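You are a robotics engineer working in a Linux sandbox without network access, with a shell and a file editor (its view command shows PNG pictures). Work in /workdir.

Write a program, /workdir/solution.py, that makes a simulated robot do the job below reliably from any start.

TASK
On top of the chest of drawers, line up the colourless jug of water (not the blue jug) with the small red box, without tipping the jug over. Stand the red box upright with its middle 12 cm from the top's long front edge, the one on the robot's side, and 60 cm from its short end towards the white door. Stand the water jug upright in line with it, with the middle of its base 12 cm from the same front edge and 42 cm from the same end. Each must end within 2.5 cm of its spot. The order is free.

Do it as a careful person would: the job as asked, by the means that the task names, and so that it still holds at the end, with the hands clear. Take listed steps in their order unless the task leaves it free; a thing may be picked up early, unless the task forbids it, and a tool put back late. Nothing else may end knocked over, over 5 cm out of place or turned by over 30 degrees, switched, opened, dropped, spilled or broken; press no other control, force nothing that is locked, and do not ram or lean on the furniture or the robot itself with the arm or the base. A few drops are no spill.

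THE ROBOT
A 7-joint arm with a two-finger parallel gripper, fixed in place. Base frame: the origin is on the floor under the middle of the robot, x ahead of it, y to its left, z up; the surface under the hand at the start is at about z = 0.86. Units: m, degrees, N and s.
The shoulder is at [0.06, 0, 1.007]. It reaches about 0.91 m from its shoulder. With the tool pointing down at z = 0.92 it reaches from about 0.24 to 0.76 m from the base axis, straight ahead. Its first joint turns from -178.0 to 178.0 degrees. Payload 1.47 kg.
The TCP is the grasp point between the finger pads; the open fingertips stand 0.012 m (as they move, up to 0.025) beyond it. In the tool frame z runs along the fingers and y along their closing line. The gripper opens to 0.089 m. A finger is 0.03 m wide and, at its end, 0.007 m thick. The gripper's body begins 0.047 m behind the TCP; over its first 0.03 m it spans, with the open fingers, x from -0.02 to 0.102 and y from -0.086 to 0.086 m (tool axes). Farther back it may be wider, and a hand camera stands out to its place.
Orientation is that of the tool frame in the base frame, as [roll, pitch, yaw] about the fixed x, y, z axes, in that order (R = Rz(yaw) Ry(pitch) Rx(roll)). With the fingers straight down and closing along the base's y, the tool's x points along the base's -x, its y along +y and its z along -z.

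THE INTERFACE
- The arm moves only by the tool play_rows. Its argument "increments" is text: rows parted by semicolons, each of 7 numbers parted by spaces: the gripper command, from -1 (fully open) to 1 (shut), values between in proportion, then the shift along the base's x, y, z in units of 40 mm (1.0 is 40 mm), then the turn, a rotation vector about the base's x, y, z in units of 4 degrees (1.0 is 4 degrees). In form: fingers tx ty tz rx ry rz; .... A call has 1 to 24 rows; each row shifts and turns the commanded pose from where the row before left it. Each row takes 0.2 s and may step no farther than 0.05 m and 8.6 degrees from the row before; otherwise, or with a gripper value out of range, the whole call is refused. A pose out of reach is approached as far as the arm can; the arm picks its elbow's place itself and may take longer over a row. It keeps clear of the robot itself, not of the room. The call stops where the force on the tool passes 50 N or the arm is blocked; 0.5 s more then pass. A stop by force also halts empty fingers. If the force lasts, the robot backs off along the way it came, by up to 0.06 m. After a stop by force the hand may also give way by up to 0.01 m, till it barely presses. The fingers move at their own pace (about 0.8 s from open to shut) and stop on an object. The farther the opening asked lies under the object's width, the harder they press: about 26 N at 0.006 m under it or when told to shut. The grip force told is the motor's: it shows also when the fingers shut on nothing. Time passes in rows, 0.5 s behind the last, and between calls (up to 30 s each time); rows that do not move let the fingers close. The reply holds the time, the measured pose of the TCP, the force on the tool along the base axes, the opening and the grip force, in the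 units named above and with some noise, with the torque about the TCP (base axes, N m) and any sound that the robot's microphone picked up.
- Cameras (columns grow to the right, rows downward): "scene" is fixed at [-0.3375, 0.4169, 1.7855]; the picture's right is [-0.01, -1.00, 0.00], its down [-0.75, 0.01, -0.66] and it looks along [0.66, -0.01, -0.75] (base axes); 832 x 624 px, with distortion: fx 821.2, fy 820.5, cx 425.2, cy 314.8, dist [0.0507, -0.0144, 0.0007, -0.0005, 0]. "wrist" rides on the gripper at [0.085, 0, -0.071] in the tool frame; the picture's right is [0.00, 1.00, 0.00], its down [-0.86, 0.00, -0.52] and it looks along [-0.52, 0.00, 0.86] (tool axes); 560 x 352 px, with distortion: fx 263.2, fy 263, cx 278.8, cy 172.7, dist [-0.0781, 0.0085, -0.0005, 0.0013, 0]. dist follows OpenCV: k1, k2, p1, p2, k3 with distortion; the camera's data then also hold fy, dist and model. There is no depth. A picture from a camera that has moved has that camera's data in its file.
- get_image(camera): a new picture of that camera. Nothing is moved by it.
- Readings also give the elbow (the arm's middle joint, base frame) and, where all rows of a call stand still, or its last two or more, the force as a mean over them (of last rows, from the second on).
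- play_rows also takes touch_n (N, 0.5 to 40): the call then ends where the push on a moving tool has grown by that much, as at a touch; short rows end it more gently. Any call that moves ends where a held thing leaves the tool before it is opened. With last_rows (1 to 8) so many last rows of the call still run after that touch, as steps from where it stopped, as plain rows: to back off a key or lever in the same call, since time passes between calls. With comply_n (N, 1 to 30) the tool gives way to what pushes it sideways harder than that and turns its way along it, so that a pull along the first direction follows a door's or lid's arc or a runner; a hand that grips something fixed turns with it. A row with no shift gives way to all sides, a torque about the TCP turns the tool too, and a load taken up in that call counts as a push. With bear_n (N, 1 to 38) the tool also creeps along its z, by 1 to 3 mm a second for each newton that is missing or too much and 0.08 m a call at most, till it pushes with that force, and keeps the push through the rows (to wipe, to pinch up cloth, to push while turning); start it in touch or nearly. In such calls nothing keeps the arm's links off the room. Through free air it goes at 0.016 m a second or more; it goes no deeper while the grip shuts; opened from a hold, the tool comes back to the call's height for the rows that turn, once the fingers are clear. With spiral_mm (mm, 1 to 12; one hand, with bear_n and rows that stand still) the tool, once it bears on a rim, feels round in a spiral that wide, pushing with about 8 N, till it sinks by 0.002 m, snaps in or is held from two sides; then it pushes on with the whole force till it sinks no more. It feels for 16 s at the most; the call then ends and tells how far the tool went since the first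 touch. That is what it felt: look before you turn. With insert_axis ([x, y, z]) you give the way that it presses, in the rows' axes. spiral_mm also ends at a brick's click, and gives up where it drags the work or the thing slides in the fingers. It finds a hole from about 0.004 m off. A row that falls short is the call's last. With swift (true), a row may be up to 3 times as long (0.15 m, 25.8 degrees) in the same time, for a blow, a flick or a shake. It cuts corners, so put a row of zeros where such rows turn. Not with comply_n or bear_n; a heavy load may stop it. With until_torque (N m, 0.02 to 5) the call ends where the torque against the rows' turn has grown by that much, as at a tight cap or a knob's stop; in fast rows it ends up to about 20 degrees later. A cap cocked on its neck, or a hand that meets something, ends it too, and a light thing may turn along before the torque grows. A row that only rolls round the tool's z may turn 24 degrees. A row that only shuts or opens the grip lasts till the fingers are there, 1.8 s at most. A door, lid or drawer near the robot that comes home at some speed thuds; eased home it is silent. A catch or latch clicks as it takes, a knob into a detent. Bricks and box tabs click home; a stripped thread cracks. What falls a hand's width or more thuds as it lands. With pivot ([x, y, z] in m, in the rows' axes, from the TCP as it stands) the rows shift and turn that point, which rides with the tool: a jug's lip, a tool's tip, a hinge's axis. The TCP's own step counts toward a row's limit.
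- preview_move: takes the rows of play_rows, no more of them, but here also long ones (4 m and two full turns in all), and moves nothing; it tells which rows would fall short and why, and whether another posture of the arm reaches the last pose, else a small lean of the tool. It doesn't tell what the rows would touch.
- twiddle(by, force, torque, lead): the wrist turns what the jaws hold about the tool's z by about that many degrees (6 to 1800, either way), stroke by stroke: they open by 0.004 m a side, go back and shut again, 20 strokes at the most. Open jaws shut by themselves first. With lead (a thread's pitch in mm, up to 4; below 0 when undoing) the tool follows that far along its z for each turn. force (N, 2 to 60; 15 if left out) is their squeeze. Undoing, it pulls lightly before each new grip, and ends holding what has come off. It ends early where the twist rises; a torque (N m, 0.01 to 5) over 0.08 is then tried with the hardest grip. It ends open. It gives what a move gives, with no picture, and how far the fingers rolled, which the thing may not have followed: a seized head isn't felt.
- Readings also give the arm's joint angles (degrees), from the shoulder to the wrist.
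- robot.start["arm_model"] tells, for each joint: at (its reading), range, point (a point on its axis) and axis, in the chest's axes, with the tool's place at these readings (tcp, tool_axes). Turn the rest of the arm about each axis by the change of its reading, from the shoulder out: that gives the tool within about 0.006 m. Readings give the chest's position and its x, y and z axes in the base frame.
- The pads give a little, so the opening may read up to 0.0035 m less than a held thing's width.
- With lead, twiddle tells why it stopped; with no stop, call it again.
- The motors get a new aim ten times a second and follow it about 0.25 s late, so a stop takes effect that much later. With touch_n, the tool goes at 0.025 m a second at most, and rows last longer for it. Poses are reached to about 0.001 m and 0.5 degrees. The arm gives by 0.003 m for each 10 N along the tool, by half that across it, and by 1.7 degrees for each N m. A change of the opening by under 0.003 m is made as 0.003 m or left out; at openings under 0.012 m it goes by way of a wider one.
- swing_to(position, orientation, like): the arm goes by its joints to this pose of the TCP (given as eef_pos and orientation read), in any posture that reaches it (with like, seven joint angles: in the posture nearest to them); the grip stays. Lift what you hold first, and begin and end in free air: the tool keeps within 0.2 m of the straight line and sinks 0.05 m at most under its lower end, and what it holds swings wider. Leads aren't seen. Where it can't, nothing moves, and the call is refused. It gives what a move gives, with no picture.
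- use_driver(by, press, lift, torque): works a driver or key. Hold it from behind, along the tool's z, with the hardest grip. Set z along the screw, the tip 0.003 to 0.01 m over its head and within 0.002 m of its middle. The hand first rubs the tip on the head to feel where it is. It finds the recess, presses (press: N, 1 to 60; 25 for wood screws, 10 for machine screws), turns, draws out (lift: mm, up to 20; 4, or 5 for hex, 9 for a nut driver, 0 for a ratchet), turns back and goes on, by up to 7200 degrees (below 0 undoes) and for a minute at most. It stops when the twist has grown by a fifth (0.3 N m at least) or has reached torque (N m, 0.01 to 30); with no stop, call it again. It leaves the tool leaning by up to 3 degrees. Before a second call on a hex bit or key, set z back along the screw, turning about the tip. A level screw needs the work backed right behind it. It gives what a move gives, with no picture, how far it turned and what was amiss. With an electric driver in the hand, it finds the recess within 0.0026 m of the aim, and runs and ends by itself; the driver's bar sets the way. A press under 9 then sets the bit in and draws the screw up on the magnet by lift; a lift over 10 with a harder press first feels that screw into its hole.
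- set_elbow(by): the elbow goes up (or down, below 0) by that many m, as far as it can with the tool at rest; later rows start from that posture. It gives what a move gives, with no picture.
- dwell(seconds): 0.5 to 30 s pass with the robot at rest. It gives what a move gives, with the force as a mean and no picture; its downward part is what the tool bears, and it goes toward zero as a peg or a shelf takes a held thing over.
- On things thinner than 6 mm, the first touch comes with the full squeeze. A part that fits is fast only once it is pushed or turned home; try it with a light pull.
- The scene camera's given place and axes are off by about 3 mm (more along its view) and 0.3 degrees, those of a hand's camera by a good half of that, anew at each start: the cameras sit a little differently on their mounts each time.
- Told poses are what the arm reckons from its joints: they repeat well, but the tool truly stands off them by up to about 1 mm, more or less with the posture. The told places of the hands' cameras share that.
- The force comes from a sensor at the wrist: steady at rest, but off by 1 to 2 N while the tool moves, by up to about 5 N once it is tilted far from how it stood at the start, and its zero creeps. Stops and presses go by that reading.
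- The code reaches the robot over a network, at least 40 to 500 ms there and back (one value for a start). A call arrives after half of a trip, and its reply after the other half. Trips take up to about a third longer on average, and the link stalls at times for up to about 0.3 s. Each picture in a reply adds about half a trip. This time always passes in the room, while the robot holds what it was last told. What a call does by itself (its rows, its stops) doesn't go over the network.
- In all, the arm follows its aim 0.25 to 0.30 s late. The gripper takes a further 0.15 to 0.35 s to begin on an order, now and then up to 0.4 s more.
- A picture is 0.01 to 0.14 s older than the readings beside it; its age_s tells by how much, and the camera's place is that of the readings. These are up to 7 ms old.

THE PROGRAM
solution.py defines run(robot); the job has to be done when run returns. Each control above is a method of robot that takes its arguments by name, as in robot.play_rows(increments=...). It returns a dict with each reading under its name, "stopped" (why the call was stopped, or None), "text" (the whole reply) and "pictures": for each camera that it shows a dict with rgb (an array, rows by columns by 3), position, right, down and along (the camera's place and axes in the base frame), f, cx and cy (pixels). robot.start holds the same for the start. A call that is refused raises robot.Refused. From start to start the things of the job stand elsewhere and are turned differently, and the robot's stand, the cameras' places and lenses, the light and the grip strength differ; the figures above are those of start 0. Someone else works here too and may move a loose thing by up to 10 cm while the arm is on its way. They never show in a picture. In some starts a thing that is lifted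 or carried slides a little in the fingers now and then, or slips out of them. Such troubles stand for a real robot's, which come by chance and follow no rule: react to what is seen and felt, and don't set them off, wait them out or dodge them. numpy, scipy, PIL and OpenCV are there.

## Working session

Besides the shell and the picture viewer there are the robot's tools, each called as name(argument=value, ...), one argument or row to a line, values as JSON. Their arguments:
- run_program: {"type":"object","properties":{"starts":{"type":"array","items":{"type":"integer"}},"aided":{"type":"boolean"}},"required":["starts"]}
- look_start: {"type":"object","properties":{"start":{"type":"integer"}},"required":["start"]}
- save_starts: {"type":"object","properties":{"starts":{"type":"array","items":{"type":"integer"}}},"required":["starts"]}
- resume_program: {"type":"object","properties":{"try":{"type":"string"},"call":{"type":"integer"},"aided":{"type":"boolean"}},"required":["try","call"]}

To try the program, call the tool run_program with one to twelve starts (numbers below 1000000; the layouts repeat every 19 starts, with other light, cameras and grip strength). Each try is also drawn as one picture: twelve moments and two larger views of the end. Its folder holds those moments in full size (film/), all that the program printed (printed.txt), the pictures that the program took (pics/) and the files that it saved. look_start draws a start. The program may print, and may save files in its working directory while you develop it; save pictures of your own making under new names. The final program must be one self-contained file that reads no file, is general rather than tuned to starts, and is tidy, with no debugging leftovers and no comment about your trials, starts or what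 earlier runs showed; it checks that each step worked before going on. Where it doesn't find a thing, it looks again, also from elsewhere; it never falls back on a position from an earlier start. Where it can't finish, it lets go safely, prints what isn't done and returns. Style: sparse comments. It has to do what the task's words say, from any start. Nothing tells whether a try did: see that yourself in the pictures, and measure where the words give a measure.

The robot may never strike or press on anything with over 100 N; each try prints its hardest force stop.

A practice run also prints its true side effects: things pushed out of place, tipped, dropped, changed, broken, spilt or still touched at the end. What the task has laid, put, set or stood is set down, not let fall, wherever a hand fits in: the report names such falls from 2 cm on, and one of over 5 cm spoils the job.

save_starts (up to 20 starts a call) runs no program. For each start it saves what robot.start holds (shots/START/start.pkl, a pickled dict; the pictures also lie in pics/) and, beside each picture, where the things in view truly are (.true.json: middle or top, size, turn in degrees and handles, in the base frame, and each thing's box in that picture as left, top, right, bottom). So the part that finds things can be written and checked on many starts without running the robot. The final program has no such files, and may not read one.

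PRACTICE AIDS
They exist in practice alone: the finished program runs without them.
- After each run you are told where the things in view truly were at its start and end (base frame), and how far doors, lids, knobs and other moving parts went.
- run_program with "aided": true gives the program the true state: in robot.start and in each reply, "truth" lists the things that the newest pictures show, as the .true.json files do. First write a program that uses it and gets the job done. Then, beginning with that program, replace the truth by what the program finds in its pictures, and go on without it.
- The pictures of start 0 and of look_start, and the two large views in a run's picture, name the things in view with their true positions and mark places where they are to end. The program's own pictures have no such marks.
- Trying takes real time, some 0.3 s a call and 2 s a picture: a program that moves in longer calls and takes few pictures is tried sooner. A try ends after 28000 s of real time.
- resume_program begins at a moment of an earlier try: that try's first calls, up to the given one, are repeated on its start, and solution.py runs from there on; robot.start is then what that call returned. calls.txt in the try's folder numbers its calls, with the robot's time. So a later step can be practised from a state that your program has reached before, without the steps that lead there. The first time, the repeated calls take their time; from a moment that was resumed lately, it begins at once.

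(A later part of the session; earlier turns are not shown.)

```bash
cd /workdir; cat > dev/zoom.py <<'E'
import pickle,cv2,numpy as np,json
def crop(i,c,name,pad=20,S=450):
    d=pickle.load(open(f'shots/{i}/start.pkl','rb'))
    t=[t for t in json.load(open(f'shots/{i}/pics/000_{c}.true.json'))['things'] if t['name']==name][0]
    l,tp,r,b=t['box']; cx,cy=(l+r)/2,(tp+b)/2; h=max(r-l,b-tp)/2+pad
    M=np.array([[S/(2*h),0,S/2-cx*S/(2*h)],[0,S/(2*h),S/2-cy*S/(2*h)]])
    return cv2.warpAffine(d['pictures'][c]['rgb'][:,:,::-1],M,(S,S),flags=cv2.INTER_CUBIC)
a=[crop(9,'scene','water jug'),crop(5,'scene','water jug'),crop(1,'wrist','water jug'),crop(9,'wrist','water jug')]
b=[crop(10,'scene','water jug'),crop(3,'scene','water jug'),crop(10,'scene','red ring box'),crop(10,'wrist','red ring box')]
cv2.imwrite('dev/z.png',np.vstack([np.hstack(a),np.hstack(b)]))
E
python3 dev/zoom.py; cat shots/10/pics/000_scene.true.json
```

```text
{"time_s": 0.0, "things": [{"name": "red ring box", "centre": [0.159, 0.624, 0.873], "size": [0.05, 0.05, 0.026], "yaw": 94.0, "tilt": 0, "foot_top_z": [0.86, 0.886], "box": [268, 448, 322, 492]}, {"name": "stock chest top", "top": [0.332, 0.474, 0.86], "size": [0.26, 0.84], "yaw": 45.0}, {"name": "water jug", "centre": [0.422, 0.374, 0.928], "size": [0.144, 0.101, 0.135], "yaw": -55.0, "tilt": 0, "foot_top_z": [0.86, 0.995], "box": [488, 265, 590, 389]}, {"name": "red ring box lid", "centre": [0.159, 0.623, 0.89], "moves": "turns", "axis": [-1.0, -0.07, 0.0], "pivot": [0.157, 0.649, 0.886], "now": -0.0, "shut_open": [0.0, 100.0], "box": [268, 437, 321, 476]}, {"name": "signets drawer", "centre": [0.331, 0.472, 0.78], "handles": [[0.218, 0.359, 0.783]], "moves": "slides", "axis": [-0.71, -0.71, 0.0], "now": 0.0, "shut_open": [0.0, 0.26], "box": [415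, 445, 601, 572]}, {"name": "finished drawer", "centre": [0.124, 0.679, 0.78], "handles": [[0.011, 0.566, 0.783]], "moves": "slides", "axis": [-0.71, -0.71, 0.0], "now": 0.0, "shut_open": [0.0, 0.26], "box": [220, 542, 406, 635]}]}
```

View /workdir/dev/z.png

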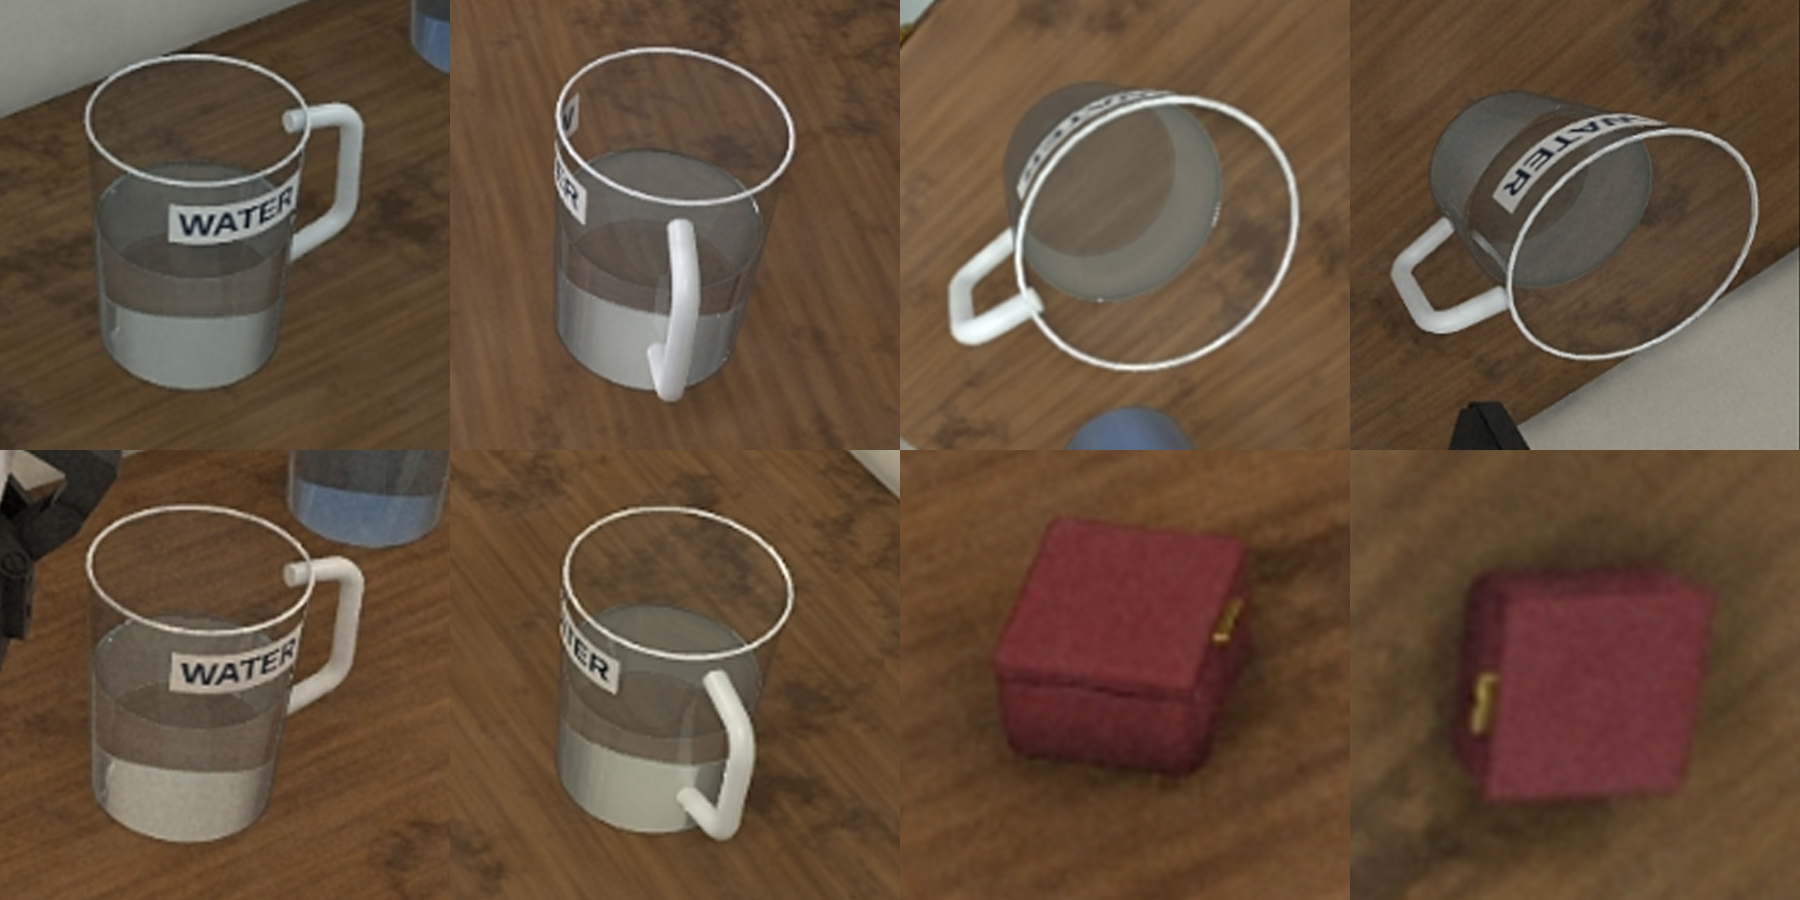

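look_start(
  start=15,
)

```text
t: 0.0
eef_pos: [0.2136, 0.44, 1.0882]
orientation: [180.0, 0.0, -179.9]
wrist_force: [0.0, 0.0, 0.0]
ft_torque: [0.0, 0.0, 0.0]
gripper_width: 0.0887
finger_force: 0.0
joint angles: [69.6, -2.4, 1.1, 99.7, 0.1, 82.6, -109.4]
elbow: [0.073, 0.038, 1.302]
chest position: [0.0001, 0.0001, 1.007]
chest axes: [[1.0, -0.0002, 0.0], [0.0002, 1.0, 0.0], [0.0, 0.0, 1.0]]
pictures: runs/002_start15/pics/000_scene.png, runs/002_start15/pics/000_wrist.png
```

View /workdir/runs/002_start15/pics/000_scene.png

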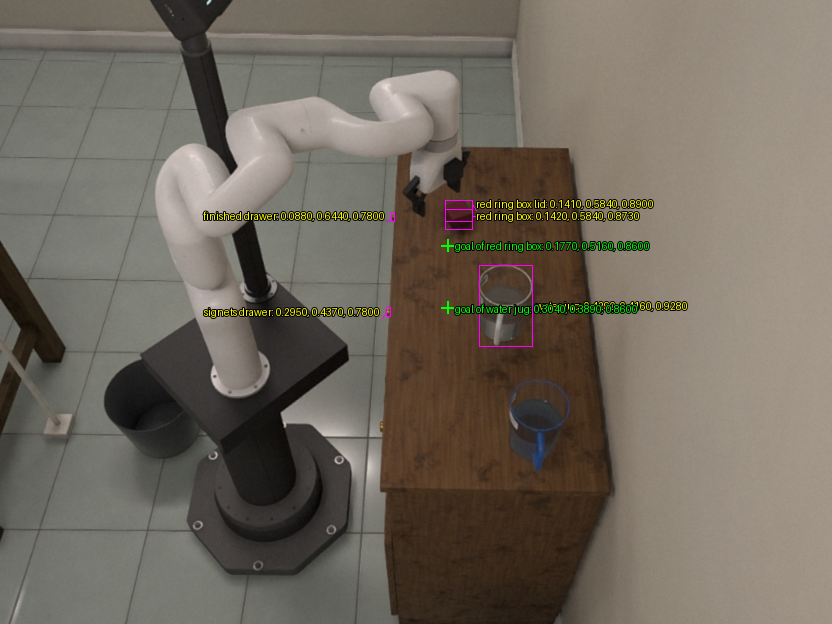

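```bash
cd /workdir; cat > dev/common.py <<'E'
import pickle,cv2,numpy as np,json
def load(i):
    d=pickle.load(open(f'/workdir/shots/{i}/start.pkl','rb'))
    T={}
    for c in ('scene','wrist'):
        for t in json.load(open(f'/workdir/shots/{i}/pics/000_{c}.true.json'))['things']: T[t['name']]=t
    return d,T
def proj(p,P):
    P=np.asarray(P,float)
    q=(P-np.asarray(p['position']))@np.array([p['right'],p['down'],p['along']]).T
    z=np.maximum(q[...,2],1e-6);x=q[...,0]/z;y=q[...,1]/z
    k1,k2,p1,p2,k3=p['dist'];r=x*x+y*y;s=1+r*(k1+r*(k2+r*k3))
    u=(x*s+2*p1*x*y+p2*(r+2*x*x))*p['f']+p['cx'];v=(y*s+p1*(r+2*y*y)+2*p2*x*y)*p['fy']+p['cy']
    bad=(r>3)|(q[...,2]<0.01)
    return np.stack([np.where(bad,-1e3,u),np.where(bad,-1e3,v)],-1)
U=np.array([-1,1,0])/2**.5;V=np.array([1,1,0])/2**.5
E
cat > dev/rect.py <<'E'
from common import *
ims=[]
for i,c in ((15,'scene'),(16,'scene'),(11,'scene'),(10,'scene'),(12,'wrist'),(8,'wrist')):
    d,T=load(i);o=np.array(T['stock chest top']['top'])
    u,v=np.meshgrid(np.arange(.55,-.55,-.00125),np.arange(.3,-.25,-.00125))
    P=o+u[...,None]*U+v[...,None]*V
    m=proj(d['pictures'][c],P).astype(np.float32)
    im=cv2.remap(d['pictures'][c]['rgb'][:,:,::-1],m[...,0],m[...,1],cv2.INTER_LINEAR)
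    f=lambda u,v:(int(round((.55-u)/.00125)),int(round((.3-v)/.00125)))
    for uu in (-.46,.46):
        for vv in(-.15,.23): cv2.drawMarker(im,f(uu,vv),(0,255,0),cv2.MARKER_CROSS,20)
    ims.append(im)
cv2.imwrite('/workdir/dev/z.png',np.vstack([np.hstack(ims[k:k+2]) for k in(0,2,4)]))
E
cd dev; python3 rect.py
```

```text
(no output)
```

View /workdir/dev/z.png

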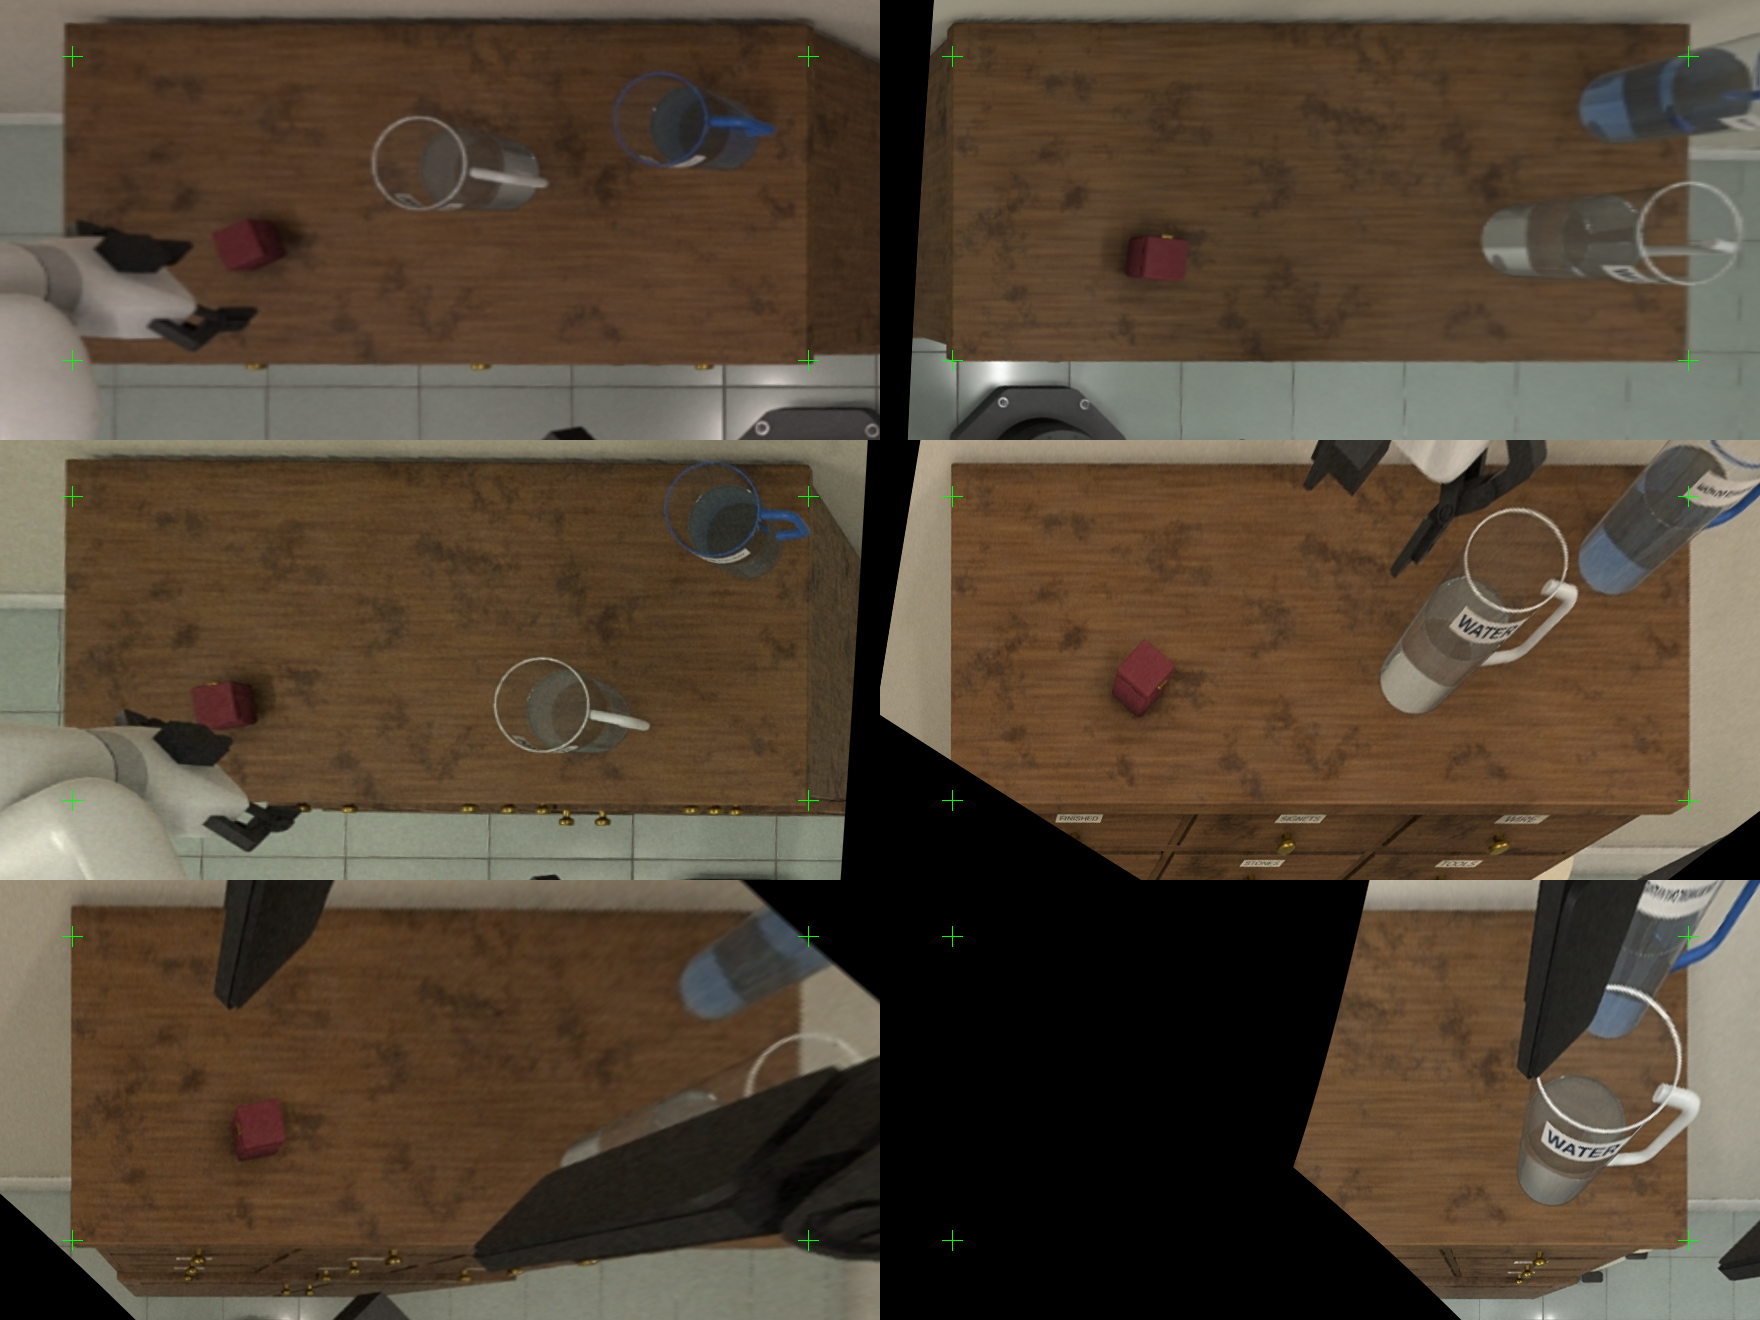

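```bash
cd /workdir; cat > solution.py <<'E'
import numpy as np
from scipy.spatial.transform import Rotation as Rot
U=np.array([-1,1,0])/2**.5;V=np.array([1,1,0])/2**.5
def tool(psi,pitch=0,roll=0):
    return Rot.from_euler('z',psi,degrees=True)*Rot.from_euler('y',pitch,degrees=True)*Rot.from_euler('x',roll,degrees=True)*Rot.from_euler('xyz',[180,0,180],degrees=True)
class A:
    def __init__(s,robot):
        s.r=robot;s.s=robot.start;s.g=-1;s.T={}
        s.note(s.s)
    def note(s,r):
        s.s=r
        tr=r.get('truth')
        if tr:
            for t in (tr['things'] if isinstance(tr,dict) else tr): s.T[t['name']]=t
    def show(s,tag):
        r=s.s
        print(tag,r['t'],r['eef_pos'],r['orientation'],'F',r['wrist_force'],'T',r['ft_torque'],'w',r['gripper_width'],r['finger_force'],r['joint angles'],r['stopped'],list(r.get('pictures',{})))
    def move(s,p,R=None,step=.03,tag='',**kw):
        p0=np.array(s.s['eef_pos']);R0=Rot.from_euler('xyz',s.s['orientation'],degrees=True)
        if R is None:R=R0
        d=np.array(p)-p0;w=(R*R0.inv()).as_rotvec(degrees=True)
        n=int(min(24,max(2,np.ceil(max(np.linalg.norm(d)/step,np.linalg.norm(w)/6)*1.3))))
        f=np.minimum(1,np.minimum(np.arange(n)+.7,n-np.arange(n)-.3)/2);f/=f.sum()
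        rows=';'.join(' '.join(f'{x:.4f}' for x in [s.g,*(d*k/.04),*(w*k/4)]) for k in f)
        s.note(s.r.play_rows(increments=rows,**kw));s.show(tag+str(np.round(p,4)))
    def grip(s,g):
        s.g=g;s.note(s.r.play_rows(increments=f'{g} 0 0 0 0 0 0;{g} 0 0 0 0 0 0;{g} 0 0 0 0 0 0'));s.show('grip')
    def pic(s,c='wrist'):
        r=s.r.get_image(camera=c)
        tr=r.get('truth')
        if tr:
            for t in (tr['things'] if isinstance(tr,dict) else tr): s.T[t['name']]=t
        return r
def run(robot):
    a=A(robot)
    print(type(robot.start['truth']))
    o=np.array(a.T['stock chest top']['top'])-.46*U-.15*V
    at=lambda u,v,h:o+u*U+v*V+[0,0,h]
    print(robot.preview_move(increments='-1 0 0 2 0 0 0; -1 0 0 0 0 0 20;-1 20 0 0 0 0 0'))
    p=np.array(a.s['eef_pos']);p[2]=1.2
    a.move(p)
    print(a.s['text'])
    for u in (.75,.5,.25):
        a.move(at(u,.15,.32),tool(-45));r=a.pic()
    print(r.keys(),r['text'])
    a.move(at(.6,.15,.32),tool(-45,20));a.pic()
    b=a.T['red ring box'];c=np.array(b['centre']);psi=(b['yaw']+90)%90-90
    a.move(c+[0,0,.15],tool(psi));a.pic()
    a.move(c+[0,0,.07],tool(psi));a.pic()
    c=np.array(a.T['red ring box']['centre'])
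    a.move([c[0],c[1],.888],tool(psi),step=.015);a.pic()
    a.grip(-.05);a.pic();a.pic('scene')
    a.move([c[0],c[1],.903],tool(psi),step=.01);a.pic()
    a.move(at(.6,.12,.043),tool(psi),step=.02);a.pic()
    a.move(at(.6,.12,.02),tool(psi),step=.004,touch_n=3);a.pic()
    a.grip(-1)
    a.move(at(.6,.12,.25),tool(psi));a.pic()
    j=a.T['water jug'];y=np.radians(j['yaw']);c=np.array(j['centre'])-.0215*np.array([np.cos(y),np.sin(y),0]);c[2]=.86
    a.move(c+.06*U+[0,0,.27],tool(-45));a.pic()
    a.grip(0)
    g=c-.048*V
    a.move(g+[0,0,.2],tool(-45));a.pic()
    j=a.T['water jug'];y=np.radians(j['yaw']);c=np.array(j['centre'])-.0215*np.array([np.cos(y),np.sin(y),0]);c[2]=.86
    g=c-.0475*V
    R=tool(-45,0,3.5)
    a.move(g+[0,0,.17],R);a.pic()
    a.move(g+[0,0,.118],R,step=.01);a.pic()
    a.note(robot.dwell(seconds=.6));a.show('dwell')
    a.grip(1);a.pic();a.pic('scene');print(a.T['water jug'])
    a.move(g+[0,0,.135],R,step=.006);a.pic();a.pic('scene');print(a.T['water jug'])
    a.note(robot.dwell(seconds=.6));a.show('dwell')
    g=at(.42,.12,0)-.0475*V
    a.move(g+[0,0,.135],R,step=.015);a.pic();a.pic('scene');print(a.T['water jug'])
    a.move(g+[0,0,.11],R,step=.003,touch_n=4);a.pic();print(a.T['water jug'])
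    a.note(robot.dwell(seconds=.6));a.show('dwell')
    a.grip(0)
    a.move(g+[0,0,.25],R);a.pic()
    a.grip(-1)
    a.move(at(.62,.15,.3),tool(-45));a.pic()
E
```

```text
(no output)
```

run_program(
  starts=[10],
  aided=true,
)

```text
start 10: the program ran to its end; ended at 64 s after 57 calls; force stops 0; side effects: none; picture: runs/003_start10/film.png
truly, at the start (base frame, m): red ring box middle [0.159, 0.624, 0.873], turned 94.0 degrees; stock chest top top [0.332, 0.474, 0.86], turned 45.0 degrees; water jug middle [0.422, 0.374, 0.928], turned -55.0 degrees; red ring box lid middle [0.159, 0.623, 0.89], turned to -0.0 degrees (shut 0.0, open 100.0); signets drawer middle [0.331, 0.472, 0.78], slid to 0.0 (shut 0.0, open 0.26); finished drawer middle [0.124, 0.679, 0.78], slid to 0.0 (shut 0.0, open 0.26)
truly, at the end (base frame, m): red ring box middle [0.212, 0.552, 0.873], turned 94.0 degrees; stock chest top top [0.332, 0.474, 0.86], turned 45.0 degrees; water jug middle [0.353, 0.408, 0.928], turned -55.0 degrees; red ring box lid middle [0.212, 0.552, 0.89], turned to -0.0 degrees (shut 0.0, open 100.0); signets drawer middle [0.331, 0.472, 0.78], slid to 0.0 (shut 0.0, open 0.26); finished drawer middle [0.124, 0.679, 0.78], slid to 0.0 (shut 0.0, open 0.26)
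truly, parts that move: red ring box lid turns from 0 (shut) to 100 (open) degrees: -0 at the start, -0 to -0 on the way, -0 at the end; signets drawer slides from 0 (shut) to 260 (open) mm: 0 at the start, 0 to 0 on the way, 0 at the end; finished drawer slides from 0 (shut) to 260 (open) mm: 0 at the start, 0 to 0 on the way, 0 at the end; wire drawer slides from 0 (shut) to 260 (open) mm: 0 at the start, 0 to 0 on the way, 0 at the end; sheet drawer slides from 0 (shut) to 260 (open) mm: 0 at the start, 0 to 0 on the way, 0 at the end; stones drawer slides from 0 (shut) to 260 (open) mm: 0 at the start, 0 to 0 on the way, 0 at the end; orders drawer slides from 0 (shut) to 260 (open) mm: 0 at the start, 0 to 0 on the way, 0 at the end; tools drawer slides from 0 (shut) to 260 (open) mm: 0 at the start, 0 to 0 on the way, 0 at the end
01, 0.02, 0.01] w 0.0444 0.1 [58.0, -1.5, -9.0, 117.6, -0.8, 60.3, -85.5] None []
grip 45.2 [0.3755, 0.3582, 0.9781] [176.5, 0.2, 134.7] F [0.2, -0.1, 0.3] T [0.0, 0.02, -0.07] w 0.006 21.4 [57.9, -1.5, -9.0, 117.6, -0.8, 60.4, -85.4] None []
{'name': 'water jug', 'centre': [0.422, 0.375, 0.928], 'size': [0.144, 0.101, 0.135], 'yaw': -55.0, 'tilt': 0, 'foot_top_z': [0.86, 0.995]}
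[0.3761 0.358  0.995 ] 47.1 [0.3765, 0.3576, 0.9942] [176.8, 0.0, 135.1] F [-0.1, 0.0, -5.1] T [-0.18, 0.17, 0.0] w 0.006 20.8 [57.7, -1.9, -9.0, 115.3, -0.5, 63.4, -86.2] None []
{'name': 'water jug', 'centre': [0.423, 0.375, 0.943], 'size': [0.144, 0.101, 0.135], 'yaw': -54.0, 'tilt': 1, 'foot_top_z': [0.875, 1.012]}
dwell 48.8 [0.3764, 0.3575, 0.9943] [176.6, -0.2, 135.1] F [-0.1, -0.2, -5.4] T [-0.14, 0.17, 0.01] w 0.006 20.8 [57.6, -2.1, -9.0, 115.6, -0.4, 63.1, -86.4] None []
[0.3055 0.3909 0.995 ] 50.9 [0.3055, 0.3918, 0.9944] [176.6, 0.1, 135.2] F [0.0, -0.3, -5.1] T [-0.12, 0.19, 0.0] w 0.006 21.1 [61.5, -4.9, -3.0, 118.7, -1.3, 62.9, -76.3] None []
{'name': 'water jug', 'centre': [0.352, 0.408, 0.944], 'size': [0.144, 0.101, 0.135], 'yaw': -54.0, 'tilt': 0, 'foot_top_z': [0.876, 1.012]}
[0.3055 0.3909 0.97  ] 53.9 [0.3057, 0.3909, 0.9781] [176.3, 0.3, 135.2] F [-0.4, 0.1, -4.5] T [-0.15, 0.16, 0.0] w 0.006 20.9 [61.2, -4.5, -2.8, 121.0, -1.6, 60.0, -75.9] stopped in row 10: the force on the tool changed by as much as was asked; the commanded pose now lies on the row's line, as far along as the tool got []
{'name': 'water jug', 'centre': [0.352, 0.407, 0.928], 'size': [0.144, 0.101, 0.135], 'yaw': -54.0, 'tilt': 0, 'foot_top_z': [0.86, 0.995]}
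dwell 55.3 [0.3058, 0.3912, 0.9782] [176.3, 0.4, 135.2] F [-0.2, 0.1, -5.2] T [-0.19, 0.15, 0.0] w 0.006 21.0 [61.2, -4.5, -2.8, 120.9, -1.7, 60.1, -75.9] None []
grip 57.4 [0.306, 0.3909, 0.9778] [176.4, 0.2, 134.7] F [0.0, -0.1, 0.2] T [0.02, 0.0, 0.01] w 0.044 0.0 [61.2, -4.4, -2.8, 121.0, -1.4, 60.0, -75.7] None []
[0.3055 0.3909 1.11  ] 59.2 [0.3049, 0.391, 1.1102] [176.5, -0.2, 135.2] F [-0.3, -0.1, 0.1] T [0.02, -0.03, 0.0] w 0.044 0.0 [60.1, -5.8, -1.7, 100.7, -0.8, 81.6, -76.8] None []
grip 61.3 [0.3049, 0.3911, 1.1105] [176.4, -0.2, 135.2] F [-0.2, -0.1, 0.3] T [0.02, -0.03, 0.01] w 0.0884 0.1 [60.1, -5.8, -1.7, 100.6, -0.8, 81.6, -76.8] None []
[0.2189 0.5871 1.16  ] 63.8 [0.2267, 0.5696, 1.1554] [179.4, -0.1, 135.2] F [-0.3, 0.4, 0.1] T [-0.05, -0.04, 0.0] w 0.0884 0.1 [72.5, 41.9, 5.0, 23.9, -3.9, 113.7, -60.6] None []
```

```bash
cd /workdir/runs/003_start10; ls . pics; head -c 6500 printed.txt
```

```text
.:
calls.txt
film
film.png
pics
printed.txt
solution.py

pics:
000_scene.json
000_scene.png
000_wrist.json
000_wrist.png
004_wrist.json
004_wrist.png
007_wrist.json
007_wrist.png
009_wrist.json
009_wrist.png
012_wrist.json
012_wrist.png
014_wrist.json
014_wrist.png
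016_wrist.json
016_wrist.png
019_wrist.json
019_wrist.png
021_wrist.json
021_wrist.png
022_scene.json
022_scene.png
024_wrist.json
024_wrist.png
026_wrist.json
026_wrist.png
029_wrist.json
029_wrist.png
032_wrist.json
032_wrist.png
035_wrist.json
035_wrist.png
039_wrist.json
039_wrist.png
041_wrist.json
041_wrist.png
043_wrist.json
043_wrist.png
047_wrist.json
047_wrist.png
048_scene.json
048_scene.png
050_wrist.json
050_wrist.png
051_scene.json
051_scene.png
054_wrist.json
054_wrist.png
055_scene.json
055_scene.png
057_wrist.json
057_wrist.png
062_wrist.json
062_wrist.png
066_wrist.json
066_wrist.png
<class 'list'>
{'stopped': None, 'text': 'would fall short: row 3 (row 3: joint 7 at its end (1 is at the shoulder); short by 0.671 m and 0.0 degrees; no clear posture reaches the last pose from here)', 'would fall short': 'row 3 (row 3: joint 7 at its end (1 is at the shoulder); short by 0.671 m and 0.0 degrees; no clear posture reaches the last pose from here)', 'truth': [{'name': 'red ring box', 'centre': [0.159, 0.624, 0.873], 'size': [0.05, 0.05, 0.026], 'yaw': 94.0, 'tilt': 0, 'foot_top_z': [0.86, 0.886]}, {'name': 'stock chest top', 'top': [0.332, 0.474, 0.86], 'size': [0.26, 0.84], 'yaw': 45.0}, {'name': 'water jug', 'centre': [0.422, 0.374, 0.928], 'size': [0.144, 0.101, 0.135], 'yaw': -55.0, 'tilt': 0, 'foot_top_z': [0.86, 0.995]}, {'name': 'red ring box lid', 'centre': [0.159, 0.623, 0.89], 'moves': 'turns', 'axis': [-1.0, -0.07, 0.0], 'pivot': [0.157, 0.649, 0.886], 'now': -0.0, 'shut_open': [0.0, 100.0]}, {'name': 'signets drawer', 'centre': [0.331, 0.472, 0.78], 'handles': [[0.218, 0.359, 0.783]], 'moves': 'slides', 'axis': [-0.71, -0.71, 0.0], 'now': 0.0, 'shut_open': [0.0, 0.26]}, {'name': 'finished drawer', 'centre': [0.124, 0.679, 0.78], 'handles': [[0.011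, 0.566, 0.783]], 'moves': 'slides', 'axis': [-0.71, -0.71, 0.0], 'now': 0.0, 'shut_open': [0.0, 0.26]}], 'pictures': {}}
[0.1539 0.4853 1.2   ] 1.4 [0.1535, 0.485, 1.1996] [-180.0, 0.0, 180.0] F [0.0, 0.2, 0.1] T [-0.01, -0.01, 0.0] w 0.0888 0.0 [77.7, 10.7, 1.7, 64.8, -0.3, 104.5, -100.7] None []
t: 1.4
eef_pos: [0.1535, 0.485, 1.1996]
orientation: [-180.0, 0.0, 180.0]
wrist_force: [0.0, 0.2, 0.1]
ft_torque: [-0.01, -0.01, 0.0]
gripper_width: 0.0888
finger_force: 0.0
joint angles: [77.7, 10.7, 1.7, 64.8, -0.3, 104.5, -100.7]
elbow: [0.0811, 0.1037, 1.285]
joints allow a turn about the tool's z of: [280.0, -70.0]
chest position: [-0.0001, 0.0001, 1.0071]
chest axes: [[1.0, 0.0, 0.0], [0.0, 1.0, 0.0], [0.0, 0.0, 1.0]]
[0.1269 0.6791 1.18  ] 2.8 [0.144, 0.5537, 1.1932] [179.8, -0.1, 163.6] F [-0.1, -0.2, 0.7] T [0.02, -0.01, 0.0] w 0.0888 0.1 [81.2, 38.6, 0.8, 21.8, -0.5, 119.4, -82.1] None []
[0.3037 0.5023 1.18  ] 5.4 [0.3044, 0.5025, 1.179] [-179.7, 0.0, 135.1] F [0.0, -0.1, 0.1] T [0.03, 0.0, 0.01] w 0.0888 0.0 [66.5, 28.9, -5.0, 41.5, 2.7, 109.9, -72.1] None []
[0.4805 0.3255 1.18  ] 8.5 [0.4797, 0.3254, 1.1796] [179.9, 0.2, 135.3] F [-0.2, 0.3, 0.3] T [-0.05, -0.02, 0.0] w 0.0888 0.2 [45.3, 18.1, -10.7, 58.4, 3.2, 103.6, -99.4] None []
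dict_keys(['stopped', 'text', 'taken', 'truth', 'pictures']) taken
[0.233 0.573 1.18 ] 12.7 [0.2328, 0.5742, 1.1798] [-179.6, -19.9, 134.8] F [-0.1, -0.4, 0.1] T [0.07, -0.02, -0.02] w 0.0888 0.1 [65.8, 25.8, -0.7, 51.0, 19.2, 96.0, -66.4] None []
[0.159 0.624 1.023] 15.5 [0.1595, 0.6231, 1.0224] [179.6, 0.1, 94.0] F [0.1, -0.3, 0.0] T [0.04, 0.0, 0.01] w 0.0888 0.1 [86.6, 34.2, -9.1, 60.9, 4.8, 85.3, -15.4] None []
[0.159 0.624 0.943] 17.2 [0.1587, 0.6237, 0.9427] [-179.7, -0.3, 94.1] F [-0.2, 0.3, 0.2] T [-0.06, -0.04, 0.01] w 0.0888 0.1 [86.3, 33.6, -7.8, 74.9, 4.9, 71.7, -15.8] None []
[0.159 0.624 0.888] 19.1 [0.1588, 0.6238, 0.8881] [179.8, -0.3, 94.1] F [-0.1, 0.1, 0.5] T [-0.02, -0.02, 0.01] w 0.0888 0.1 [86.3, 35.6, -7.1, 80.6, 4.5, 63.7, -15.6] None []
grip 21.1 [0.1589, 0.6242, 0.8885] [179.7, 0.0, 94.1] F [-0.2, 0.0, 0.3] T [0.03, -0.04, 0.0] w 0.0496 8.1 [86.3, 35.9, -7.2, 80.0, 4.3, 64.3, -15.5] None []
[0.159 0.624 0.903] 22.6 [0.1591, 0.6236, 0.9034] [-179.8, 0.1, 93.6] F [0.0, 0.3, -0.3] T [-0.04, 0.01, 0.0] w 0.0496 7.3 [85.9, 35.2, -7.0, 78.6, 4.6, 66.6, -15.2] None []
[0.2118 0.5518 0.903 ] 24.6 [0.2118, 0.552, 0.9028] [179.8, 0.0, 94.1] F [-0.1, -0.1, 0.0] T [0.01, -0.02, 0.01] w 0.0496 8.3 [83.5, 23.1, -10.4, 97.7, 4.5, 59.5, -22.4] None []
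[0.2118 0.5518 0.88  ] 27.0 [0.2119, 0.5521, 0.8884] [179.7, 0.0, 94.1] F [-0.1, -0.1, 0.5] T [0.04, -0.01, 0.0] w 0.0496 8.2 [83.3, 24.1, -10.0, 98.8, 4.5, 57.5, -22.4] stopped in row 7: the force on the tool changed by as much as was asked; the commanded pose now lies on the row's line, as far along as the tool got []
grip 29.2 [0.2119, 0.5522, 0.8885] [-179.8, 0.1, 94.1] F [-0.4, -0.1, 0.4] T [0.03, -0.05, 0.01] w 0.0888 0.1 [83.0, 24.2, -9.9, 98.4, 5.0, 57.9, -22.8] None []
[0.2118 0.5518 1.11  ] 31.9 [0.2121, 0.5521, 1.1096] [-179.8, -0.1, 94.1] F [-0.1, 0.1, -0.3] T [-0.01, -0.02, 0.01] w 0.0888 0.1 [79.8, 22.3, -7.6, 64.4, 3.0, 93.5, -21.2] None []
[0.3672 0.434  1.13  ] 34.6 [0.3668, 0.4334, 1.1305] [179.7, -0.1, 134.9] F [0.2, 0.2, 0.3] T [-0.04, 0.03, 0.0] w 0.0888 0.1 [61.7, 12.9, -8.6, 74.2, 2.0, 92.8, -81.4] None []
grip 36.7 [0.3668, 0.4335, 1.1304] [179.7, -0.1, 134.8] F [0.2, 0.2, 0.3] T [-0.03, 0.02, 0.0] w 0.0444 0.1 [61.7, 12.9, -8.6, 74.2, 2.0, 92.8, -81.4] None []
[0.3757 0.3577 1.06  ] 38.3 [0.3758, 0.3574, 1.0606] [179.8, -0.1, 135.3] F [0.1, -0.2, 0.3] T [0.03, 0.01, 0.0] w 0.0444 0.0 [58.6, -0.7, -10.0, 102.4, 0.0, 78.1, -86.7] None []
[0.3761 0.358  1.03  ] 39.6 [0.3759, 0.3583, 1.03] [176.7, 0.0, 134.9] F [0.4, 0.1, 0.5] T [-0.02, 0.04, 0.01] w 0.0444 0.1 [58.4, -2.9, -9.5, 110.6, -0.7, 69.0, -85.7] None []
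[0.3761 0.358  0.978 ] 41.9 [0.3754, 0.3582, 0.9778] [176.5, 0.3, 134.9] F [0.0, 0.2, 0.3] T [-0.02, 0.0, 0.01] w 0.0444 0.1 [57.9, -1.4, -9.0, 117.6, -0.8, 60.3, -85.6] None []
dwell 43.4 [0.3755, 0.3582, 0.9781] [176.5, 0.3, 134.9] F [0.2, 0.0, 0.3] T [-0.01, 0.02, 0.01] w 0.0444 0.1 [58.0, -1.5, -9.0, 117.6, -0.8, 60.3, -85.5] None []
grip 45.2 [0.3755, 0.3582, 0.9781] [176.5, 0.2, 134.7] F [0.2, -0.1, 0.3] T [0.0, 0.02, -0.07] w 0.006 21.4 [57.9, -1.5, -9.0, 117.6, -0.8, 60.4, -85.4] None []
{'name': 'water jug', 'centre': [0.422, 0.375, 0.928], 'size': [0.144, 0.101, 0.135], 'yaw': -55.0, 'tilt': 0, 'foot_top_z': [0.86, 0.995]}
[0.3761 0.358  0.995 ] 47.1 [0.3765, 0.3576, 0.9942] [176.8, 0.0, 135.1] F [-0.1, 0.0, -5.1] T [-0.18, 0.17, 0.0] w 0.006 20.8 [57.7, -1.9, -9.0, 115.3, -0.5, 63.4, -86.2] None []
{'name': 'water jug', 'centre': [0.423, 0.375, 0.943], 'size': [0.144, 0.101, 0.135], 'yaw': -54.0, 'tilt': 1, 'foot_top_z': [0.875, 1.012]}
dwell 48.8 [0.3764, 0.3575, 0.9943] [176.6, -0.2, 135.1] F [-0.1, -0.2, -5.4] T [-0.14, 0.17, 0.01] w 0.006 20.8 [57.6, -2.1, -9.0, 115.6, -0.4, 63.1, -86.4] None []
[0.3055 0.3909 0.995 ] 50.9 [0.3055, 0.3918, 0.9944] [176.6, 0.1, 135.2] F [0.0, -0.3, -5.1] T [-0.12, 0.19, 0.0] w 0.006 21.1 [61.5, -4.9, -3.0, 118.7, -1.3, 62.9, -76.3] None []
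{'name': 'water jug', 'centre': [0.352, 0.408, 0.944], 'size': [0.144, 0.101, 0.135], 'yaw': -54.0, 
```

View /workdir/runs/003_start10/film.png

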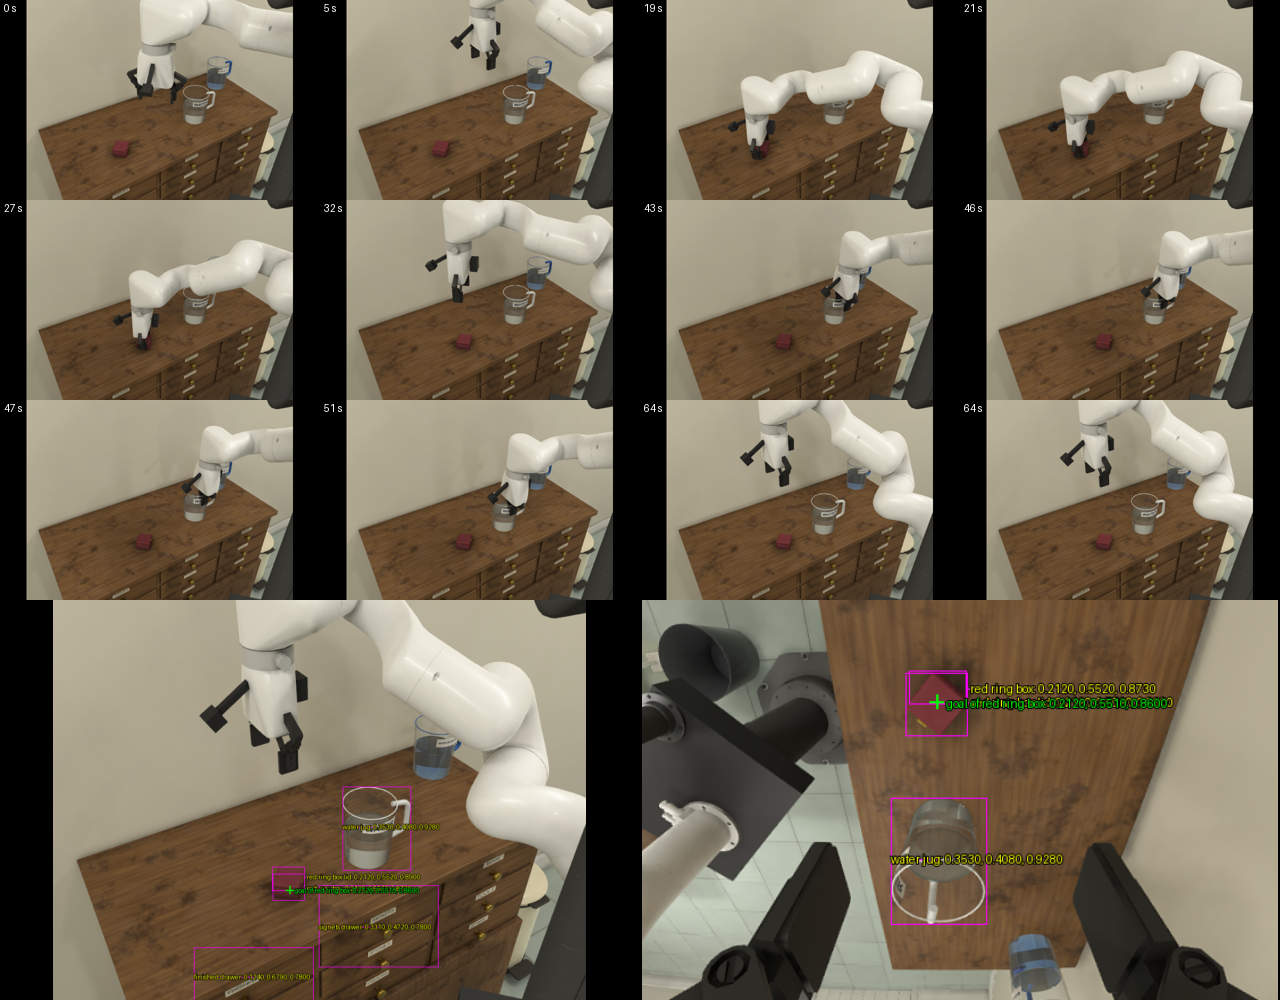

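```bash
cd /workdir; cat > dev/sheet.py <<'E'
import sys,glob,cv2,numpy as np,os
d=sys.argv[1];names=sys.argv[2:]
fs=sorted(glob.glob(d+'/pics/*_wrist.png')) if not names else [glob.glob(f'{d}/pics/{n}*.png')[0] for n in names]
ims=[]
W,H=(448,282) if len(fs)>9 else (560,352)
nc=4 if len(fs)>9 else 3
for f in fs:
    s=cv2.resize(cv2.imread(f),(W,H),interpolation=cv2.INTER_AREA)
    cv2.putText(s,os.path.basename(f)[:3],(5,22),0,.7,(0,255,255),2);ims.append(s)
while len(ims)%nc: ims.append(np.zeros_like(ims[0]))
cv2.imwrite('/workdir/dev/z.png',np.vstack([np.hstack(ims[k:k+nc]) for k in range(0,len(ims),nc)]))
E
python3 dev/sheet.py runs/003_start10 004 007 009 012 014 016 019 021 026 032 035 039 041 043 047_w 050 054_w 057 062 066; cat runs/003_start10/calls.txt | head -12
```

```text
1 0.1 s preview_move
2 1.4 s play_rows
3 2.8 s play_rows
4 2.9 s get_image
5 5.4 s play_rows
6 5.6 s get_image
7 8.5 s play_rows
8 8.6 s get_image
9 12.7 s play_rows
10 12.8 s get_image
11 15.5 s play_rows
12 15.7 s get_image
```

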